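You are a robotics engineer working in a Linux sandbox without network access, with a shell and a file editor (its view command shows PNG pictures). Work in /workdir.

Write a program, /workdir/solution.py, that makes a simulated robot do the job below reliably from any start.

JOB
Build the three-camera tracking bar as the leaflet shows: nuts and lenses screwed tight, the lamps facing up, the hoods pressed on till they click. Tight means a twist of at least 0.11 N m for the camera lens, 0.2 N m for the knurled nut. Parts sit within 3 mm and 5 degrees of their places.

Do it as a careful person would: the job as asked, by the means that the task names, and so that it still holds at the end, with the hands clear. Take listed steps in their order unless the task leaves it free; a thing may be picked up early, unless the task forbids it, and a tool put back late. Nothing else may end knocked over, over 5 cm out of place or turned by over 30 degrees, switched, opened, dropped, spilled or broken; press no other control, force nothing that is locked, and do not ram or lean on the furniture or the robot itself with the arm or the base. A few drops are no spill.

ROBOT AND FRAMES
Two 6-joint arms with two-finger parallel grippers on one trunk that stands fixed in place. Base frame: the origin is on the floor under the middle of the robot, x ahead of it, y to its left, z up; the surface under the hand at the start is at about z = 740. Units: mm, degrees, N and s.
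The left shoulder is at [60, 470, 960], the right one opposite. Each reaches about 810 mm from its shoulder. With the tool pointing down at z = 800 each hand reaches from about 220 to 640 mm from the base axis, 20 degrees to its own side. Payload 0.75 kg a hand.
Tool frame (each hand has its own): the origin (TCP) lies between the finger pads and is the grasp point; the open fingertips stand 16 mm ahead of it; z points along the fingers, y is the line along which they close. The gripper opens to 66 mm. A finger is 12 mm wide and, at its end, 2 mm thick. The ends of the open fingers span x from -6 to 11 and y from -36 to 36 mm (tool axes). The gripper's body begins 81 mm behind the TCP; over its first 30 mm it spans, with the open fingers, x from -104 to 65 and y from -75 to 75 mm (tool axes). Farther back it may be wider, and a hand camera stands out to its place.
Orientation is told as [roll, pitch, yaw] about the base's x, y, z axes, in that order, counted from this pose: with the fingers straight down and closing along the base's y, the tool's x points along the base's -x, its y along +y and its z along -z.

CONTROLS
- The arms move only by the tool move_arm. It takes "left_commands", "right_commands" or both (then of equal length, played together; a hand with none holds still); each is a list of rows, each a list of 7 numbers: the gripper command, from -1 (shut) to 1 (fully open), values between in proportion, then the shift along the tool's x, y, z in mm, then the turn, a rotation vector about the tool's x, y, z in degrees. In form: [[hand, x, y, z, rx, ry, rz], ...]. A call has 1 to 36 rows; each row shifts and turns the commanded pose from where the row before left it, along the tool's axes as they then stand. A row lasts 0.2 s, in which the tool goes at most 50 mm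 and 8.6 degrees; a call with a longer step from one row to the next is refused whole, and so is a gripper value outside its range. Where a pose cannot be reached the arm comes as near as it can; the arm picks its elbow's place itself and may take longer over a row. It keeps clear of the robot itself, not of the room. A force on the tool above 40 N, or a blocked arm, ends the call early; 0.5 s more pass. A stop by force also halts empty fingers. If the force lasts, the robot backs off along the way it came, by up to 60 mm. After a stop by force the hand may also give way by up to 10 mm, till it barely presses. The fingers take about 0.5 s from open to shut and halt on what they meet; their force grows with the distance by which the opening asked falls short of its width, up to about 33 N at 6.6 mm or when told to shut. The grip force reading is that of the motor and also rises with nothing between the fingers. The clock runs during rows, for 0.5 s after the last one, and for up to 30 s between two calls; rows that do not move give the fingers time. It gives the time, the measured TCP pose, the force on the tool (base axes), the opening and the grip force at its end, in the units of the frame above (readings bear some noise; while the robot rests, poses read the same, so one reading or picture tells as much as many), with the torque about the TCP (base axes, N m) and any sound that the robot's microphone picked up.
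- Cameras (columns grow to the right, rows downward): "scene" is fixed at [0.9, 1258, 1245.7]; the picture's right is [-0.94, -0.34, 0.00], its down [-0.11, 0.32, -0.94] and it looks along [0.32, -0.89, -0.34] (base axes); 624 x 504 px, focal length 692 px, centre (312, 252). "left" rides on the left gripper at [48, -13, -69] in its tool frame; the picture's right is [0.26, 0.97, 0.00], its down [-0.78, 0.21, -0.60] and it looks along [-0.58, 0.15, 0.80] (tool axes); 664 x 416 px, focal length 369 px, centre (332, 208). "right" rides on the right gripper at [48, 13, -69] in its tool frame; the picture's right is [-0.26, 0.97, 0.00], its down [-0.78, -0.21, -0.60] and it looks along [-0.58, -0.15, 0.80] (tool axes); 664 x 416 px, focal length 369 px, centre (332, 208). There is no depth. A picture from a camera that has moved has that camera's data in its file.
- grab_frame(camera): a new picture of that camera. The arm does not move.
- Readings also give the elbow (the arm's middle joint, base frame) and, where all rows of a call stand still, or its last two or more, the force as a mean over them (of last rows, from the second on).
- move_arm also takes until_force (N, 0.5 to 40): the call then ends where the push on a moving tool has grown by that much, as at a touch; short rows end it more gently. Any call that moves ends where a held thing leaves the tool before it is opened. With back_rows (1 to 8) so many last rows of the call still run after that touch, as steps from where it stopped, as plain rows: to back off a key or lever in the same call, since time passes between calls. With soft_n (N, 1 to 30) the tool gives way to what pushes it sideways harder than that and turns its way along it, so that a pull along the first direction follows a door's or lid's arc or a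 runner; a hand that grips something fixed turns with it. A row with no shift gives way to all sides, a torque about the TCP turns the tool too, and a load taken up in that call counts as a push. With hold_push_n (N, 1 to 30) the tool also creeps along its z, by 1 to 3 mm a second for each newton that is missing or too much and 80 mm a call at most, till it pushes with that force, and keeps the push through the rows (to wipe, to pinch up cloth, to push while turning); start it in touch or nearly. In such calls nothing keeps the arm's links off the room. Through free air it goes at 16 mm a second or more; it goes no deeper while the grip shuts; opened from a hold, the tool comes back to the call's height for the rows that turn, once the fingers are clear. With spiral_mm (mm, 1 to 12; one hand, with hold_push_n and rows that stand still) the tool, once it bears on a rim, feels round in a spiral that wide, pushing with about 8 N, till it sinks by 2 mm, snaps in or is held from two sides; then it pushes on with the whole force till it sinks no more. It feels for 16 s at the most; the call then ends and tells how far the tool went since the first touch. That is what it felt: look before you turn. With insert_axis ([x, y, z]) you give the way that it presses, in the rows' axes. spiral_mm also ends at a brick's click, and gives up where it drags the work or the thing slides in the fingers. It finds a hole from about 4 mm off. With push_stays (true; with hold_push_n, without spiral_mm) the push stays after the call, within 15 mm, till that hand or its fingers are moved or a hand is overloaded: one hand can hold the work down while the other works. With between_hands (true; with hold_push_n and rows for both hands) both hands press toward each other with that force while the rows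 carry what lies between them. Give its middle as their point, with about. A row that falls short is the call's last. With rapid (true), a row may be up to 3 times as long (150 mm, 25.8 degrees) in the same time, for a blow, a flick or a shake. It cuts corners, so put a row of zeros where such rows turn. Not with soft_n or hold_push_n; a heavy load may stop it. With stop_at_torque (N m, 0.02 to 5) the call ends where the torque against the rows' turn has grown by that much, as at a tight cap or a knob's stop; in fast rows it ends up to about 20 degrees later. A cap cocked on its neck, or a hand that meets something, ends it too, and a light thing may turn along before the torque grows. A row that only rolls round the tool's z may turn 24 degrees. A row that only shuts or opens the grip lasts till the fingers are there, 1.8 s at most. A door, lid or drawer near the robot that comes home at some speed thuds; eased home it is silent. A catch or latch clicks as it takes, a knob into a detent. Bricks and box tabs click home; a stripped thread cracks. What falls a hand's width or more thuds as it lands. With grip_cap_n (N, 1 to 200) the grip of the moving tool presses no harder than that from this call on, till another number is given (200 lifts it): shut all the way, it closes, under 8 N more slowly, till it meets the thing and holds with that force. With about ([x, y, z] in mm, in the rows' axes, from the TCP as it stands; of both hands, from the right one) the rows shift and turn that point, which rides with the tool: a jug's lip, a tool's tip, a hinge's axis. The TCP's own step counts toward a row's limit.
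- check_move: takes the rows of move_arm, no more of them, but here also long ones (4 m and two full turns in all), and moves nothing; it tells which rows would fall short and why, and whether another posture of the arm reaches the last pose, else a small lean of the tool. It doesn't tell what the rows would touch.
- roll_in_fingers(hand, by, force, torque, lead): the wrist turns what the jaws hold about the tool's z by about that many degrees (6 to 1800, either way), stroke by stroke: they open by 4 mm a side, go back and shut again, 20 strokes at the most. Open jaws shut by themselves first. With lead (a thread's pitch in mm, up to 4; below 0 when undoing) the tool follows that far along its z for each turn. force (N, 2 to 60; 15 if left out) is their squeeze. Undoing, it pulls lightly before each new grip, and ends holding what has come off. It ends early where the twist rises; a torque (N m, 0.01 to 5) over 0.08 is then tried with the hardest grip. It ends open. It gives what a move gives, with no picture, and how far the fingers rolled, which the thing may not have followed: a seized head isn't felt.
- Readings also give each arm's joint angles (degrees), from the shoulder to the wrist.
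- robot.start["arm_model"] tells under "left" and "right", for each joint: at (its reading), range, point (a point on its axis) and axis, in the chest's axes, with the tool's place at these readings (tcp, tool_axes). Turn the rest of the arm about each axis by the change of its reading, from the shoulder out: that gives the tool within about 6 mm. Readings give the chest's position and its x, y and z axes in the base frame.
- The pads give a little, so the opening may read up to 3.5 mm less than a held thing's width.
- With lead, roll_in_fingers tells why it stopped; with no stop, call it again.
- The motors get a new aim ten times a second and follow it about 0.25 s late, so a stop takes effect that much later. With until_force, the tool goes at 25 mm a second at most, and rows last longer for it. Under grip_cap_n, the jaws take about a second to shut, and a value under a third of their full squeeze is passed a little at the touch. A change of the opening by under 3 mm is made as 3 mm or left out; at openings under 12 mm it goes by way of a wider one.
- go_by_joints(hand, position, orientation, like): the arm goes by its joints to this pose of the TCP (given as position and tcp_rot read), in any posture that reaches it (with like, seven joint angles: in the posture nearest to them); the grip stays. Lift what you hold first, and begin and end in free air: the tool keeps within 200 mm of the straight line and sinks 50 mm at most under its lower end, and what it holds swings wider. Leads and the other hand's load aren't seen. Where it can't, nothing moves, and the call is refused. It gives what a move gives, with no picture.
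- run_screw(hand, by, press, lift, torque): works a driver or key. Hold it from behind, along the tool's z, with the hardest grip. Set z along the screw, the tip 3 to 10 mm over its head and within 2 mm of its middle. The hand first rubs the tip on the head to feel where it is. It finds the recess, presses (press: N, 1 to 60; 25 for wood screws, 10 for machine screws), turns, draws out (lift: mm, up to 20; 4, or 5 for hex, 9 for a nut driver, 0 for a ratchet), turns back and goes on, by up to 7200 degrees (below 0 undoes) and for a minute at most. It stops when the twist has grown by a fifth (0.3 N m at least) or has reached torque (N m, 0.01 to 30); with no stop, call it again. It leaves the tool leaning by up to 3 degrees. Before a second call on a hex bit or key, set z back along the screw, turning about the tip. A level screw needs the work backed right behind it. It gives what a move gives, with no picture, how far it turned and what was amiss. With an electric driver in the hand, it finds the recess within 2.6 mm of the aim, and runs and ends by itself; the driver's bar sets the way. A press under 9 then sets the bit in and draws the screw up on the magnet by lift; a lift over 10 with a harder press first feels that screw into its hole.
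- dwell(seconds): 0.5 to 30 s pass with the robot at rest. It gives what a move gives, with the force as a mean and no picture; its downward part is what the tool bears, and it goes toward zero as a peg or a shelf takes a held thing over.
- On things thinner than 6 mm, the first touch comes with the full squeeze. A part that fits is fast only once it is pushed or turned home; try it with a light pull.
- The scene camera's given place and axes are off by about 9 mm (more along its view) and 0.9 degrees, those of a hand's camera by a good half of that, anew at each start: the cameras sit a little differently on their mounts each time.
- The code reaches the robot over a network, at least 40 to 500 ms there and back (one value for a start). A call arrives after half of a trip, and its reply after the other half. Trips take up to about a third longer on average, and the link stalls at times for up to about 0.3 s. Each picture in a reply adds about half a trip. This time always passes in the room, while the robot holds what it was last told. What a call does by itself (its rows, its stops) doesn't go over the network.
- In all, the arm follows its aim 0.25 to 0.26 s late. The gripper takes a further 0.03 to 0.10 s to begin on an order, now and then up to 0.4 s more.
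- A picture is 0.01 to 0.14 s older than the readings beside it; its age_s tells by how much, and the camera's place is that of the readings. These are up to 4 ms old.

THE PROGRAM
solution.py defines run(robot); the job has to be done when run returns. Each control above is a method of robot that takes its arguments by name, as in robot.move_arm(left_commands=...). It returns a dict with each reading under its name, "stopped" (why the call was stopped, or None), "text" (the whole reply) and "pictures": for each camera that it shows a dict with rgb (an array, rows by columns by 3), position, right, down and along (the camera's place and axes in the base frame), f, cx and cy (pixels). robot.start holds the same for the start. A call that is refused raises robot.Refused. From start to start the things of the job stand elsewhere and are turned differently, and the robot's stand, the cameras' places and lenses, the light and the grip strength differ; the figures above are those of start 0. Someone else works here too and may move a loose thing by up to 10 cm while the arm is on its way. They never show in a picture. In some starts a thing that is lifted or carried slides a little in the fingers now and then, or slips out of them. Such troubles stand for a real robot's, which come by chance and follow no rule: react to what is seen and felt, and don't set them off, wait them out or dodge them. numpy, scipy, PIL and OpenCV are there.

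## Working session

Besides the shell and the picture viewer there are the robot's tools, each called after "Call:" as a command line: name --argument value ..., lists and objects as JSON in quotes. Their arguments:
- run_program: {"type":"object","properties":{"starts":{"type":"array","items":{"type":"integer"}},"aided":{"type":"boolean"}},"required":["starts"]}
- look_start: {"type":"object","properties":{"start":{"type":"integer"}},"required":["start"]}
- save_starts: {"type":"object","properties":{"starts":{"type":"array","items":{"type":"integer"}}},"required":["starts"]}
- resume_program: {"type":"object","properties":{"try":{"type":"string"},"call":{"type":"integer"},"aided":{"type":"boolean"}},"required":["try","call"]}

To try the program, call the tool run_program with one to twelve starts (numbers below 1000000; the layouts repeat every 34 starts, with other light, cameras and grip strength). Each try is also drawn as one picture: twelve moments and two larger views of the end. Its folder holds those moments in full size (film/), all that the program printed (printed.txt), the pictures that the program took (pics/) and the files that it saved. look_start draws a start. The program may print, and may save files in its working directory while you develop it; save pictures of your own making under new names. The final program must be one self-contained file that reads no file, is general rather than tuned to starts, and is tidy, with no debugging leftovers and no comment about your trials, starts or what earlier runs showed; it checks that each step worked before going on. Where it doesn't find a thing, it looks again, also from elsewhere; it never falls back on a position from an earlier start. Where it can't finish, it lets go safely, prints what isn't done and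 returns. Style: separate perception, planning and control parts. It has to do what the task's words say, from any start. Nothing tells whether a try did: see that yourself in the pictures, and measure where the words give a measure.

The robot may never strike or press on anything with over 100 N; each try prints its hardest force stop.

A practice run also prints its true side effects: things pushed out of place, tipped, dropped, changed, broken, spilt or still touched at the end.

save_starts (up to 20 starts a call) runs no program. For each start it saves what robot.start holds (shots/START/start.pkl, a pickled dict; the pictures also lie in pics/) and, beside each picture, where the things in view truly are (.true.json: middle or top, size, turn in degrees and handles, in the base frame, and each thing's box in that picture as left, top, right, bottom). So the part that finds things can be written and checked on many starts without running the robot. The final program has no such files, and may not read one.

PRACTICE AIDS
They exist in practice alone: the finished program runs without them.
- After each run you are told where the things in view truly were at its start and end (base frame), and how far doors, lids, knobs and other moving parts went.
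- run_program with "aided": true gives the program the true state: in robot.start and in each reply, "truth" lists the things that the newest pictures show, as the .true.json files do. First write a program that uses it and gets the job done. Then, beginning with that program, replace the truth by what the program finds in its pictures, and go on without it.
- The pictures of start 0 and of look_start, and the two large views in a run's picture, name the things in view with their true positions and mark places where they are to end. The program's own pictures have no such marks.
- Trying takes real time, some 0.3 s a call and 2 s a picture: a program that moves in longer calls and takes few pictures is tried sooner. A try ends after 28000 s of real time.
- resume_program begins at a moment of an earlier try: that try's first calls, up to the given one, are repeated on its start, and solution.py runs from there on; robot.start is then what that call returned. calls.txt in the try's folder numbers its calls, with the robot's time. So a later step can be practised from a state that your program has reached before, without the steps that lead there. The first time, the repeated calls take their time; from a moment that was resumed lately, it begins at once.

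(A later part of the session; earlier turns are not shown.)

```bash
cd /workdir && cat src/c_vision.py
```

```text
from a_geometry import *
# ======================================================================================
# Perception: pictures, edge models and their fitting
# ======================================================================================

TABLE = 740.0
TABLE_NEAR, TABLE_FAR, TABLE_SIDE = 225.0, 790.0, 640.0    # the part of the table where things may lie

# What changes across an edge. Glass is bluer or darker than what is around it, black less blue or darker.
RED, GREEN, BLUE, LIGHT, ANY, GLASS, BLACK = range(7)
CUE_STEP = np.array([0.10, 0.06, 0.05, 0.22, 0.10, 0.05, 0.05])    # a clear change of each cue
FAINT, NEAR, FAR = 1, 1, -1


def outside(excess):
    """Signed distance to a solid, from how far points lie beyond each pair of its faces."""
    return np.linalg.norm(np.maximum(excess, 0), axis=1) + np.minimum(excess.max(1), 0)


class Box:
    def __init__(self, size, bottom, top, at=(0.0, 0.0)):
        half = np.broadcast_to(size, 2) / 2
        self.low = np.r_[np.subtract(at, half), bottom]
        self.high = np.r_[np.add(at, half), top]

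    def shifted(self, by):
        return Box((self.high - self.low)[:2], self.low[2] + by[2], self.high[2] + by[2],
                   (self.high + self.low)[:2] / 2 + by[:2])

    def span(self, eye, rays):
        """Where each ray from the eye enters and leaves, in lengths of the ray."""
        rays = np.where(np.abs(rays) < 1e-9, 1e-9, rays)
        a, b = (self.low - eye) / rays, (self.high - eye) / rays
        return np.minimum(a, b).max(1), np.maximum(a, b).min(1)

    def corners(self):
        return np.array(list(itertools.product(*zip(self.low, self.high))))

    def distance(self, points):
        return outside(np.maximum(self.low - points, points - self.high))


class Cylinder:
    def __init__(self, diameter, bottom, top, at=(0.0, 0.0)):
        self.radius, self.bottom, self.top, self.at = diameter / 2, bottom, top, np.array(at, float)

    def shifted(self, by):
        return Cylinder(2 * self.radius, self.bottom + by[2], self.top + by[2], self.at + by[:2])

    def span(self, eye, rays):
        offset, flat = eye[:2] - self.at, rays[:, :2]
        a, b = np.maximum((flat ** 2).sum(1), 1e-12), flat @ offset
        root = b * b - a * (offset @ offset - self.radius ** 2)
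        width = np.sqrt(np.maximum(root, 0))
        rise = np.where(np.abs(rays[:, 2]) < 1e-9, 1e-9, rays[:, 2])
        low, high = (self.bottom - eye[2]) / rise, (self.top - eye[2]) / rise
        enter = np.maximum((-b - width) / a, np.minimum(low, high))
        leave = np.minimum((-b + width) / a, np.maximum(low, high))
        return enter, np.where(root > 0, leave, enter - 1)

    def corners(self):
        return np.array([np.r_[self.at, z] + self.radius * level(angle)
                         for angle in range(0, 360, 30) for z in (self.bottom, self.top)])

    def distance(self, points):
        return outside(np.c_[np.linalg.norm(points[:, :2] - self.at, axis=1) - self.radius,
                             np.maximum(self.bottom - points[:, 2], points[:, 2] - self.top)])


class Shape:
    """A part as the cameras see it: solids that hide things, and points along its edges.

    Each edge point has a tangent, a direction to its inner side, and two cues: one for when it
    is seen against the part itself and one for when it is on the outline. A cue is (channel, sign of
    the inner side), with FAINT added if the edge may not show at all, or None where it is of no use.
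    A point with a facing counts only from that side. play is how far it may shift in its place on the bar.
    """

    def __init__(self, outline, play=0.0):
        self.outline, self.play, self.looseness = outline, play, 0.0
        self.solids, self.barrels = [], []
        self.points, self.tangents, self.inwards, self.facings = np.zeros((4, 0, 3))
        self.cues = np.zeros((0, 2, 3), int)

    def solid(self, body, *holes):
        self.solids.append((body, holes))

    def include(self, other, by):
        """Adds another shape, shifted from this one's origin."""
        self.solids += [(body.shifted(by), [hole.shifted(by) for hole in holes]) for body, holes in other.solids]
        self.barrels += [(radius, at + by[:2], heights + by[2], cues) for radius, at, heights, cues in other.barrels]
        self._add(other.points + by, other.tangents, other.inwards, other.cues, other.facings)
        self.looseness = max(self.looseness, other.play)

    def _cues(self, cue, outline, count):
        cues = cue, self.outline if outline == "same" else outline
        return np.tile([(*(cue or (-1, 0)), 0)[:3] for cue in cues], (count, 1, 1))

    def _add(self, points, tangents, inwards, cues, facings=0.0):
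        self.points = np.vstack([self.points, points])
        self.tangents = np.vstack([self.tangents, np.broadcast_to(tangents, points.shape)])
        self.inwards = np.vstack([self.inwards, np.broadcast_to(inwards, points.shape)])
        self.facings = np.vstack([self.facings, np.broadcast_to(facings, points.shape)])
        self.cues = np.vstack([self.cues, cues])

    def line(self, a, b, inward, cue=None, outline="same", gap=2.5):
        a, b = np.array(a, float), np.array(b, float)
        count = max(2, round(np.linalg.norm(b - a) / gap))
        part = (np.arange(count)[:, None] + 0.5) / count
        self._add(a + part * (b - a), unit(b - a), unit(inward), self._cues(cue, outline, count))

    def rectangle(self, size, z, cue=None, at=(0, 0), slope=0.0, corner=1.0, **options):
        half, middle = np.broadcast_to(size, 2) / 2, np.r_[at, z]
        for out, along, reach, length in ((X, Y, *half), (Y, X, *half[::-1])):
            for side in (-1, 1):
                mid, arm = middle + side * reach * out, (length - corner) * along
                self.line(mid - arm, mid + arm, slope * Z - side * out, cue, **options)

    def uprights(self, size, bottom, top, cue=None, **options):
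        half = np.broadcast_to(size, 2) / 2
        for sx, sy in ((1, 1), (1, -1), (-1, 1), (-1, -1)):
            x, y = half * (sx, sy)
            self.line((x, y, bottom), (x, y, top), (-sx, -sy, 0), cue, **options)

    def circle(self, diameter, z, cue=None, at=(0, 0), slope=0.0, outline="same", count=40, hole=False, half=0):
        """With half, only its NEAR or its FAR half counts."""
        angle = np.arange(count) * 2 * np.pi / count
        out = np.c_[np.cos(angle), np.sin(angle), np.zeros(count)]
        self._add(np.r_[at, z] + out * diameter / 2, np.cross(Z, out), unit(slope * Z + (out if hole else -out)),
                  self._cues(cue, outline, count), half * out)

    def barrel(self, diameter, bottom, top, cue=None, at=(0, 0), outline="same", count=8):
        heights = bottom + (np.arange(count) + 0.5) / count * (top - bottom)
        self.barrels.append((diameter / 2, np.array(at, float), heights, self._cues(cue, outline, count)))

    def blocks(self, eye, rays, before=np.inf):
        """Which rays from the eye (in the part's frame) meet it before that length."""
        blocked = np.zeros(len(rays), bool)
        for body, holes in self.solids:
            enter, leave = body.span(eye, rays)
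            enter, leave = np.maximum(enter, 0), np.minimum(leave, before)
            hit = leave > enter
            for hole in holes if hit.any() else ():
                hole_enter, hole_leave = hole.span(eye, rays)
                hit &= ~((hole_enter <= enter + 1e-6) & (hole_leave >= leave - 1e-6))
            blocked |= hit
        return blocked

    def distance(self, points):
        return np.min([body.distance(points) for body, _ in self.solids], axis=0)

    def seen_from(self, eye):
        """The visible edge points: (points, tangents, inward directions, cues)."""
        faced = ((eye - self.points) * self.facings).sum(1) >= 0
        lists = [[values[faced]] for values in (self.points, self.tangents, self.inwards, self.cues)]
        for radius, at, heights, cues in self.barrels:
            offset = eye[:2] - at
            distance = np.linalg.norm(offset)
            for side in (-1, 1) if distance > 1.05 * radius else ():
                out = level(heading(offset) + side * np.degrees(np.arccos(radius / distance)))
                points = np.r_[at, 0] + radius * out + heights[:, None] * Z
                for collected, new in zip(lists, (points, Z + 0 * points, 0 * points - out, cues)):
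                    collected.append(new)
        points, tangents, inwards, cues = map(np.vstack, lists)
        rays = points - eye
        across = unit(np.cross(rays, tangents))
        across *= np.sign((across * inwards).sum(1, keepdims=True) + 1e-9)
        short = 1 - 0.4 / np.linalg.norm(rays, axis=1)
        visible = ~self.blocks(eye, rays - 0.1 * across, short)
        on_outline = ~self.blocks(eye, rays - 0.6 * across)
        cues = np.where(on_outline[:, None], cues[:, 1], cues[:, 0])
        keep = visible & (cues[:, 0] >= 0)
        return points[keep], tangents[keep], across[keep], cues[keep]


def over_table(points, margin=0.0):
    x, y = points[..., 0], points[..., 1]
    return (x > TABLE_NEAR + margin) & (x < TABLE_FAR - margin) & (np.abs(y) < TABLE_SIDE - margin)


def grown(mask, margin):
    return cv2.dilate(mask.astype(np.uint8), cv2.getStructuringElement(cv2.MORPH_ELLIPSE, (2 * margin + 1,) * 2)) > 0


def camera_pose(shot):
    return frame(nearest_rotation(np.array([shot["right"], shot["down"], shot["along"]], float).T), shot["position"])


class Picture:
    """One picture of a hand camera, in colours relative to the table's, and the camera's true pose."""

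    def __init__(self, shot, pose, hulls=()):
        """hulls are the corners, in the base frame, of things that ride along in front of the camera."""
        self.f, self.centre = shot["f"], np.array([shot["cx"], shot["cy"]]) - 0.5
        self.height, self.width = shot["rgb"].shape[:2]
        self.pose = pose
        self.free = ~self.covered(hulls, 5)
        self.colour = cv2.GaussianBlur(np.float32(shot["rgb"] / self.table_colour(shot["rgb"])), (0, 0), 0.8)
        self.layers = self.colour @ np.float32([(1, -0.5, -0.5), (-0.5, 1, -0.5), (-0.5, -0.5, 1), (1, 1, 1)]).T
        self.light = self.layers[..., LIGHT] / 3
        self.tints = self.layers[..., :3].transpose(2, 0, 1) / (3 * self.light + 0.25)

    def placed(self, pose):
        """This picture, with a better knowledge of the camera's pose."""
        self.pose = pose
        return self

    def table_colour(self, rgb):
        """The colour of the bare table: the largest light area where the table should be."""
        rows, columns = np.mgrid[:self.height:4, :self.width:4].reshape(2, -1)
        free = self.free[rows, columns]
        placed = free & over_table(self.on_plane(np.c_[columns, rows], TABLE), 100)
        pixels = rgb[rows, columns][placed if placed.sum() > 500 else free] + 1.0
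        return np.median(pixels[pixels[:, 1] > 0.75 * np.percentile(pixels[:, 1], 93)], axis=0)

    def covered(self, hulls, margin=0):
        """The pixels that these convex bodies cover, each given by its corners."""
        mask = np.zeros((self.height, self.width), np.uint8)
        for hull in hulls:
            corners = carry(inverse(self.pose), hull)
            near, far = corners[corners[:, 2] < 3], corners[corners[:, 2] >= 3]
            cuts = [a + (b - a) * (3 - a[2]) / (b[2] - a[2]) for a in near for b in far]
            if len(far):
                pixels = self.pixels(np.vstack([far] + cuts)).round().astype(np.int32)
                cv2.fillConvexPoly(mask, cv2.convexHull(pixels), 1)
        return grown(mask, margin)

    def on_plane(self, pixels, z):
        """Where the rays through these pixels meet a level plane."""
        rays = self.rays(pixels) @ self.pose[:3, :3].T
        return self.pose[:3, 3] + rays * (z - self.pose[2, 3]) / np.minimum(rays[..., 2:], -1e-3)

    def pixels_of(self, points):
        return self.pixels(carry(inverse(self.pose), points))

    def pixels(self, points):
        """Pixels of points given in the camera's frame."""
        return points[..., :2] / np.maximum(points[..., 2:], 1e-3) * self.f + self.centre

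    def rays(self, pixels):
        pixels = np.asarray(pixels, float)
        return np.concatenate([(pixels - self.centre) / self.f, np.ones_like(pixels[..., :1])], -1)

    def usable(self, pixels):
        column, row = np.round(pixels).astype(int).T
        inside = (column >= 3) & (column < self.width - 3) & (row >= 3) & (row < self.height - 3)
        return inside & self.free[row.clip(0, self.height - 1), column.clip(0, self.width - 1)]

    def sample(self, pixels):
        pixels = pixels.astype(np.float32)
        return cv2.remap(self.layers, pixels[..., 0], pixels[..., 1], cv2.INTER_LINEAR, borderMode=cv2.BORDER_REPLICATE)


class Edges:
    """The edges of a shape as they fall in a picture, with the shape at a pose in the camera's frame."""

    def __init__(self, picture, shape, pose, hidden_by=()):
        points, tangents, inwards, cues = shape.seen_from(inverse(pose)[:3, 3])
        seen = carry(pose, points)
        pixels = picture.pixels(seen)
        keep = (seen[:, 2] > 20) & picture.usable(pixels.clip(-9, 9999))
        for other, other_pose in hidden_by:
            back = inverse(other_pose)
            keep &= ~other.blocks(back[:3, 3], seen @ back[:3, :3].T, 0.99)
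        along = unit(picture.pixels(carry(pose, points + 0.1 * tangents)) - pixels)
        inner = picture.pixels(carry(pose, points + 0.1 * inwards)) - pixels
        normals = along[:, ::-1] * (1, -1)
        normals *= np.sign((normals * inner).sum(1, keepdims=True) + 1e-12)
        self.picture, self.points, self.pixels = picture, points[keep], pixels[keep]
        self.normals, (self.channels, self.signs, self.faint) = normals[keep], cues[keep].T
        self.share, self.pixels_per_mm = keep.sum() / max(len(keep), 1), picture.f / seen[keep, 2]

    def strengths(self, reach):
        """How clear an edge of the right kind is at each whole pixel along each normal."""
        steps = np.arange(-reach - 1, reach + 2)
        line = self.pixels[:, None] + steps[None, :, None] * self.normals[:, None]
        side = self.normals[:, None, ::-1] * (1, -1)
        profiles = sum(self.picture.sample(line + k * side) for k in (-1.2, 0, 1.2)).transpose(2, 0, 1) / 3
        brightness = ndimage.uniform_filter1d(profiles[LIGHT], 15, axis=1, mode="nearest")[:, 1:-1] + 0.25
        slopes = (profiles[..., 2:] - profiles[..., :-2]) / brightness
        mixed = np.sqrt(9 * (slopes[:3] ** 2).sum(0) + slopes[3] ** 2)
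        glass, black = np.maximum([slopes[BLUE], -slopes[BLUE]], -0.3 * slopes[LIGHT])
        slopes = np.concatenate([slopes, [mixed, glass, black]])[self.channels, np.arange(len(line))]
        return slopes * (self.signs / CUE_STEP[self.channels])[:, None]

    def match(self, reach):
        """Offset along each normal to the likeliest edge, and that edge's strength."""
        strength = self.strengths(reach + 1)
        left, mid, right = strength[:, :-2], strength[:, 1:-1], strength[:, 2:]
        steps = np.arange(-reach, reach + 1)
        merit = np.where((mid >= left) & (mid > right), np.sqrt(mid.clip(0, 3)), 0)
        best = (merit * np.exp(-(steps / reach) ** 2)).argmax(1)
        left, mid, right, merit = (a[np.arange(len(best)), best] for a in (left, mid, right, merit))
        offsets = steps[best] + ((left - right) / np.minimum(left - 2 * mid + right, -1e-6) / 2).clip(-0.5, 0.5)
        open_view = self.picture.usable(self.pixels + offsets[:, None] * self.normals)
        return offsets, merit ** 2 * open_view

    def best_slide(self, reach, step=2):
        """The shift in the picture, up to reach pixels, at which most edges fall on edges."""
        strength = ndimage.maximum_filter1d(self.strengths(int(1.42 * reach) + 2).clip(0, 1), step + 1, axis=1)
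        steps = np.arange(-reach, reach + 1, step)
        slides = np.stack(np.meshgrid(steps, steps), -1).reshape(-1, 2)
        index = np.round(self.normals @ slides.T).astype(int) + strength.shape[1] // 2
        merit = np.take_along_axis(strength, index, 1).mean(0)
        return slides[(merit * (1 - 0.1 * (slides ** 2).sum(1) / reach ** 2)).argmax()]

    def jacobian(self, pose):
        """Where the points fall along their normals at this pose, and how a step of it moves them."""
        seen = carry(pose, self.points)
        offsets = ((self.picture.pixels(seen) - self.pixels) * self.normals).sum(1)
        slope = np.c_[self.normals, -(self.normals * seen[:, :2]).sum(1) / seen[:, 2]]
        slope = (slope * self.picture.f / seen[:, 2:]) @ pose[:3, :3]
        return offsets, np.hstack([slope, np.cross(self.points, slope)])


class Fit:
    """A shape's fitted pose. Of its edge points, count (a share of all) are in view, and support agree."""

    def __init__(self, pose, information=None, support=0.0, count=0, share=0.0):
        self.pose, self.support, self.count, self.share = pose, support, count, share
        self.information = np.zeros((6, 6)) if information is None else information


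def fit_shape(picture, shape, guess, doubt, slide=0, reaches=(8, 5, 3, 3), hidden_by=()):
    """Fits a shape's edges to a picture. guess is in the camera's frame, doubt its covariance."""
    pose, prior = guess, np.linalg.inv(doubt)
    for round_, reach in enumerate(((slide,) if slide else ()) + tuple(reaches)):
        edges = Edges(picture, shape, pose, hidden_by)
        if len(edges.points) < 12:
            return Fit(guess)
        if slide and round_ == 0:
            wanted, clear = edges.normals @ edges.best_slide(slide), np.ones(len(edges.points))
        else:
            wanted, clear = edges.match(reach)
        trust = clear.clip(0, 1) * (clear > 0.2) * min(1.0, 60 / len(clear))
        for scale in (reach, reach / 2, reach / 3, reach / 4):
            offsets, jacobian = edges.jacobian(pose)
            miss = wanted - offsets
            weights = trust / (1 + (miss / np.maximum(scale, shape.looseness * edges.pixels_per_mm)) ** 2) ** 2
            information = jacobian.T @ (jacobian * weights[:, None])
            pull = jacobian.T @ (weights * miss) + prior @ step_of(inverse(pose) @ guess)
            pose = pose @ nudge(np.linalg.solve(information + prior, pull))
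    near = np.abs(wanted - edges.jacobian(pose)[0]) < np.maximum(1.3, (0.45 + 0.7 * shape.looseness) * edges.pixels_per_mm)
    shown = (2 * clear).clip(0, 1)
    count = np.where(edges.faint, shown, 1).sum()
    return Fit(pose, information, float(near @ shown / max(count, 12)), count, edges.share)
```

```bash
cd /workdir && cat src/e_finding.py src/f_world.py
```

```text
from b_kinematics import *
from d_parts import *
# ======================================================================================
# Perception: finding things in a picture
# ======================================================================================

GOOD_SUPPORT = 0.66


def on_table(x, y, yaw):
    return frame(turn_about(Z, yaw), (x, y, TABLE))


def blobs(mask, least=12):
    """Middle, area and mask of each connected patch."""
    count, labels, stats, middles = cv2.connectedComponentsWithStats(mask.astype(np.uint8))
    return [(middles[i], stats[i, cv2.CC_STAT_AREA], labels == i) for i in range(1, count)
            if stats[i, cv2.CC_STAT_AREA] >= least]


def outline(picture, shape, pose, margin=0):
    """The pixels that a shape covers, holes included."""
    return picture.covered([carry(pose, body.corners()) for body, _ in shape.solids], margin)


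def sight(picture, shape, guess, doubt, axes=np.eye(3), slide=0.0, hidden_by=(), reaches=(8, 5, 3, 3)):
    """Fits a shape near a pose; guess and result are in the base frame, doubt is along axes, slide in mm."""
    back, own = inverse(picture.pose), np.kron(np.eye(2), guess[:3, :3].T @ axes)
    distance = max(shape.distance(inverse(back @ guess)[None, :3, 3])[0], 60)
    reaches = [round(reach * max(1, 110 / distance)) for reach in reaches]
    fit = fit_shape(picture, shape, back @ guess, own @ doubt @ own.T, int(slide * picture.f / distance), reaches,
                    [(other, back @ pose) for other, pose in hidden_by])
    fit.pose, fit.distance = picture.pose @ fit.pose, distance
    return fit


def resting_poses(kind, place, may_lie):
    return ([kind.resting(place, yaw) for yaw in range(0, max(kind.period, 1), 30)]
            + [kind.resting(place, yaw, 90) for yaw in range(0, 360, 45) if may_lie])


def find_small(picture, kind, wanted, hidden_by, may_lie):
    """Fits a part of this kind to each patch of its colour among the wanted pixels."""
    for middle, area, patch in blobs(kind.colour(picture) & wanted, 40):
        place = picture.on_plane(middle, TABLE + kind.height * (0.85 if kind.colour is silver else 0.5))
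        distance = np.linalg.norm(place - picture.pose[:3, 3])
        size = area * (distance / picture.f / kind.width) ** 2
        if not (over_table(place) and distance < 520 and 0.2 < size < 3.5):
            continue
        fit = max((sight(picture, kind.shape, guess, spread((8, 8, 2), (0.4, 0.4, 25)), slide=14, hidden_by=hidden_by)
                   for guess in resting_poses(kind, place, may_lie)), key=lambda fit: fit.support * min(fit.share, 0.7))
        inside = outline(picture, kind.shape, fit.pose, 2)
        around = grown(inside, 10) & ~inside & wanted
        if (fit.support > GOOD_SUPPORT and fit.share > 0.6 and inside[patch].mean() > 0.7
                and bare(picture)[around].sum() > 0.6 * around.sum()):
            yield fit


def find_long(picture, shape, colour, height, wanted, hidden_by):
    """Fits the cover or the bar to a long patch of its colour, of which one end must be in view."""
    length, fits = np.ptp(shape.points[:, 0]), []
    for _, _, patch in blobs(colour(picture) & wanted, 1500):
        points = picture.on_plane(np.argwhere(patch)[::5, ::-1], TABLE + height)
        if over_table(points).mean() < 0.8:
            continue
        middle, sides, angle = cv2.minAreaRect(np.float32(points[:, :2]))
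        pose = on_table(*middle, 90 + wrap(angle + 90 * (sides[1] > sides[0]) - 90, 180))
        for end in (-1, 1) if 130 < max(sides) < length + 90 else ():
            fits.append(sight(picture, shape, pose @ shift(x=end * (length - max(sides)) / 2),
                              spread((12, 12, 2), (0.4, 0.4, 6)), slide=20, hidden_by=hidden_by,
                              reaches=(12, 8, 5, 3, 3)))
    fits = [fit for fit in fits if fit.support > 0.82 and fit.share > 0.4]
    return max(fits, key=lambda fit: fit.support ** 3 * fit.share, default=None)


def find_chassis(picture):
    """Fits the bare chassis from pairs of its green boards; needs only a rough camera pose."""
    eye, fits = picture.pose[:3, 3], []
    boards = [picture.on_plane(middle, TABLE + 11.6)
              for middle, _, patch in blobs((picture.tints[GREEN] > 0.08) & picture.free, 40)
              if red(picture)[grown(patch, 5) & ~patch].mean() > 0.2]
    for a, b in itertools.combinations(sorted(boards, key=lambda point: point[1]), 2):
        for first, second in zip(BOARDS, BOARDS[1:]):
            scale = (second - first) / np.linalg.norm(b - a)
            if 0.8 < scale < 1.25:
                guess = frame(turn_about(Z, heading(b - a)), eye + scale * (a - eye)) @ shift(-first, 0, -11.6)
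                fits.append(fit_shape(picture, CHASSIS.shape, inverse(picture.pose) @ guess,
                                      spread(15, 5), reaches=(14, 9, 5, 3, 3)))
    fits = [fit for fit in fits if fit.support > 0.75 and fit.count > 150]
    return max(fits, key=lambda fit: fit.support ** 3 * fit.count, default=None)


def find_fingers(picture, mount, opening):
    """Fits the finger tips, which tells how the camera really sits on the hand."""
    picture = copy.copy(picture)
    picture.free = np.ones_like(picture.free)
    doubt = adjoint(mount) @ spread((4, 4, 8), 0.3) @ adjoint(mount).T
    fit = fit_shape(picture, fingers_shape(opening), inverse(mount), doubt, reaches=(60, 40, 25, 12, 6, 3, 3))
    return fit if fit.support > 0.8 else None


def misfit(fit, pose, noise):
    """How far a pose in the camera's frame is from a fit, in standard deviations."""
    covariance = np.linalg.inv(4 * fit.information + 1e-6 * np.eye(6)) + noise
    return np.linalg.solve(np.linalg.cholesky(covariance), step_of(inverse(fit.pose) @ pose))


class Calibration:
    """What an arm's readings leave out: each joint's offset and the camera's true place on the hand."""

    def __init__(self, chain, given_mount):
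        self.chain, self.given_mount = chain, given_mount
        self.finger_fits, self.sightings = [], []
        self.set(np.zeros(12))

    DOUBT = np.r_[np.radians([1.2, 0.8, 0.8, 3, 1.5, 4]), 4, 4, 8, np.radians([0.35] * 3)]

    def set(self, values):
        self.values, self.offsets, self.mount = values, values[:6], self.given_mount @ nudge(values[6:])

    def tool(self, joints):
        return self.chain.pose(joints + self.offsets)

    def misfits(self, places):
        """All misfits of this arm's pictures, with the chassis at these places."""
        found = [self.values / self.DOUBT]
        found += [misfit(fit, inverse(self.mount), spread(0.3, 0.1)) for fit in self.finger_fits]
        for joints, fit, place in self.sightings:
            lever = adjoint(inverse(self.mount @ fit.pose))
            seen = inverse(self.tool(joints) @ self.mount) @ places[place]
            found.append(misfit(fit, seen, lever @ spread(0.7, 0.25) @ lever.T))
        return np.concatenate(found)


def calibrate(calibrations):
    """Adjusts the arms' calibrations together, so that all their views of the chassis agree."""
    starts = {}
    for calibration in calibrations:
        for joints, fit, place in calibration.sightings:
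            pose = calibration.tool(joints) @ calibration.mount @ fit.pose
            starts[place] = (*pose[:2, 3], heading(pose[:3, 0]))
    scale = np.r_[np.tile(Calibration.DOUBT, len(calibrations)), np.ones(3 * len(starts))]

    def misfits(values):
        own, shared = np.split(values * scale, [12 * len(calibrations)])
        places = {place: on_table(*value) for place, value in zip(starts, shared.reshape(-1, 3))}
        for calibration, value in zip(calibrations, own.reshape(-1, 12)):
            calibration.set(value)
        return np.concatenate([calibration.misfits(places) for calibration in calibrations])

    values = np.concatenate([calibration.values for calibration in calibrations] + list(starts.values())) / scale
    return misfits(optimize.least_squares(misfits, values, loss="soft_l1", f_scale=2.0, max_nfev=20).x)
from e_finding import *
import copy
# ======================================================================================
# Perception: what is where on the table
# ======================================================================================


class Thing:
    """A part, or the bar as built so far, where it was last seen; fresh if in the newest picture."""

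    def __init__(self, kind, pose, seen_from=np.inf):
        self.kind, self.shape, self.pose, self.seen_from = kind, kind.shape, pose, seen_from
        self.original, self.fresh = self, True

    @property
    def middle(self):
        return carry(self.pose, self.kind.height / 2 * Z)

    @property
    def tilt(self):
        return angle_between(self.pose[:3, 2], Z)

    @property
    def lying(self):
        return 45 < self.tilt < 135

    @property
    def radius(self):
        """Of the patch of table that it covers."""
        return np.hypot(self.kind.width, self.kind.height if self.lying else self.kind.width * (self.kind.period > 0)) / 2

    def levelled(self):
        """Its pose, turned about its middle into the nearest way of resting."""
        axis = self.pose[:3, 2]
        rest = axis * (1, 1, 0) if self.lying else Z * np.sign(axis[2])
        return frame(turn_between(axis, rest) @ self.pose[:3, :3], self.middle) @ shift(z=-self.kind.height / 2)

    def settled(self):
        """The pose that it falls into when it is let go on the table."""
        if self.lying:
            return self.kind.resting(self.middle, heading(self.pose[:3, 2]), 90)
        return on_table(*self.pose[:2, 3], heading(self.levelled()[:3, 0]))

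    def distance(self, points):
        return self.shape.distance(carry(inverse(self.pose), points))

    def at(self, pose):
        """The same thing, imagined at another pose."""
        twin = copy.copy(self)
        twin.pose = pose
        return twin


class World:
    """The bar, the loose parts and how well each bit of the table has been searched."""

    CELLS = np.array([(x, y, TABLE + 15) for x in range(260, 780, 20) for y in range(-620, 621, 20)])

    def __init__(self):
        self.bar = Thing(CHASSIS, None)
        self.bar.shape = chassis_shape()
        self.parts, self.fitted, self.open_slots = [], [], []
        self.unsearched = np.ones(len(self.CELLS))
        self.nearest_x = np.inf
        self.may_lie = {LENS}        # the kinds of which a part may lie on its side

    @property
    def things(self):
        return ([] if self.bar.pose is None else [self.bar]) + self.parts

    def loose(self, kind):
        return [part for part in self.parts if part.kind is kind]

    def fitted_count(self, kind):
        return sum(slot.kind is kind for slot in self.fitted)

    def missing(self):
        """The kinds of which not all parts are accounted for."""
        return [CHASSIS] * (self.bar.pose is None) + [kind for kind in (COVER, *SMALL_KINDS)
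                                                      if len(self.loose(kind)) + self.fitted_count(kind) < kind.count]

    def fit(self, part, slot):
        """The part now belongs to the bar."""
        self.parts.remove(part)
        self.open_slots.remove(slot)
        self.fitted.append(slot)
        self.bar.shape.include(part.shape, np.array([slot.x, 0, slot.seat]))

    def lose(self, thing):
        """The thing is not where it was; it is likeliest to be found near there."""
        self.unsearched = np.maximum(self.unsearched, 0.05 + 3 * np.exp(
            -(np.linalg.norm(self.CELLS[:, :2] - thing.middle[:2], axis=1) / 130) ** 2))
        if thing is self.bar:
            thing.pose = None
        else:
            self.parts.remove(thing.original)

    def in_front(self, picture, thing):
        """The shapes and poses of the things that may hide this one."""
        line = np.linspace(thing.middle, picture.pose[:3, 3], 20)
        return [(other.shape, other.pose) for other in self.things
                if other is not thing and (thing.kind.long or other.distance(line).min() < 40)]

    def notice(self, picture, held=None):
        """Takes in a picture: checks the things that it should show, and looks for others."""
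        wanted = picture.free.copy()
        for thing in self.things:
            if thing is held or self.confirm(picture, thing):
                wanted &= ~outline(picture, thing.shape, thing.pose, 4)
        hiders = [(thing.shape, thing.pose) for thing in self.things]
        if self.bar.pose is None:
            colour, height = (slate, 35) if self.fitted_count(COVER) else (red, 12)
            fit = find_long(picture, self.bar.shape, colour, height, wanted, hiders)
            if fit:
                self.bar.pose, self.bar.seen_from, self.bar.fresh = fit.pose, fit.distance, True
                wanted &= ~outline(picture, self.bar.shape, fit.pose, 4)
        for kind in (COVER, *SMALL_KINDS):
            if self.fitted_count(kind) == kind.count:
                continue
            hiders = [(thing.shape, thing.pose) for thing in self.things if thing.kind.long or thing is held]
            fits = ([find_long(picture, kind.shape, slate, 22, wanted, hiders)] if kind is COVER
                    else find_small(picture, kind, wanted, hiders, kind in self.may_lie))
            for fit in filter(None, fits):
                self.add(Thing(kind, fit.pose, fit.distance), held)
                wanted &= ~outline(picture, kind.shape, fit.pose, 4)
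        self.search_slots(picture)
        self.unsearched[self.in_view(picture, picture.pose)] *= 0.2

    def add(self, new, held):
        for old in list(self.parts):
            overlap = np.linalg.norm(old.middle - new.middle) < (old.kind.width + new.kind.width) / 2.5
            if old is not held and (overlap or old.kind is new.kind is COVER):
                self.parts.remove(old)
        self.parts.append(new)
        self.nearest_x = min(self.nearest_x, new.middle[0])

    def search_slots(self, picture):
        """Looks for missing parts in the slots that are being filled."""
        for slot in self.open_slots if self.bar.pose is not None else ():
            for height in {slot.landing, slot.seat}:
                part = Thing(slot.kind, slot.pose(self.bar, height))
                if slot.kind in self.missing() and not any(slot.holds(self.bar, other) for other in self.parts):
                    fit = self.measure(picture, part)
                    if fit and fit.support > 0.8 and self.colour_share(picture, part.at(fit.pose)) > 0.25:
                        self.add(Thing(slot.kind, fit.pose, fit.distance), None)

    def measure(self, picture, thing):
        """The best fit of a thing near where it is thought to be, or None if that isn't in view."""
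        long, guess, hiders, back = thing.kind.long, thing.levelled(), self.in_front(picture, thing), inverse(picture.pose)
        edges = Edges(picture, thing.shape, back @ guess, [(shape, back @ pose) for shape, pose in hiders])
        if (len(edges.points) < 25 if long else edges.share < 0.45) or thing.distance(picture.pose[None, :3, 3]) > 480:
            return None
        if thing is self.bar:
            guess[2, 3] = TABLE
        guesses = [(guess, 0), (guess, 12)]
        if thing.lying:
            guesses += [(guess @ frame(turn_about(Y, 180), thing.kind.height * Z), slide) for slide in (0, 12)]
        if long:
            guesses += [(guess @ shift(x=x), 0) for x in (-5, 5)]

        def merit(fit):
            return fit.support * fit.count ** 0.25 * (1 - 0.006 * np.linalg.norm(thing.at(fit.pose).middle - thing.middle))

        doubt = spread((4, 4, 2), (0.4, 0.4, 1.5 if long else 6))
        return max((sight(picture, thing.shape, guess, doubt, slide=slide, hidden_by=hiders) for guess, slide in guesses),
                   key=merit)

    def colour_share(self, picture, thing):
        """How much of the thing's place in the picture has its colour; all of it, if too little is in view."""
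        pixels = outline(picture, thing.shape, thing.pose) & picture.free
        for other in self.things:
            if other is not thing.original and other.distance(np.linspace(thing.middle + 20 * Z, picture.pose[:3, 3], 20)).min() < 10:
                pixels &= ~outline(picture, other.shape, other.pose, 3)
        return thing.kind.colour(picture)[pixels].mean() if pixels.sum() > 100 else 1.0

    def confirm(self, picture, thing):
        """Measures a thing anew if it is in view. False if the picture doesn't bear its pose out."""
        fit, thing.fresh = self.measure(picture, thing), False
        if fit is None:
            return True
        if fit.support > GOOD_SUPPORT:
            if fit.distance < max(250, thing.seen_from):
                thing.pose, thing.seen_from, thing.fresh = fit.pose, fit.distance, True
            return True
        if fit.support < 0.45 and fit.count > 100 if thing.kind.long else self.colour_share(picture, thing) < 0.12:
            self.lose(thing)
        return False

    def in_view(self, picture, camera):
        """Which cells a picture like this one shows well, taken with the camera at that pose."""
        seen = carry(inverse(camera), self.CELLS)
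        distance, pixels = np.linalg.norm(seen, axis=1), picture.pixels(seen).clip(-99, 9999)
        shown = (distance < 470) & (camera[2, 3] - TABLE > 0.55 * distance)
        for step in ((20, 0), (-20, 0), (0, 20), (0, -20)):
            shown &= picture.usable(pixels + step)
        return shown
```

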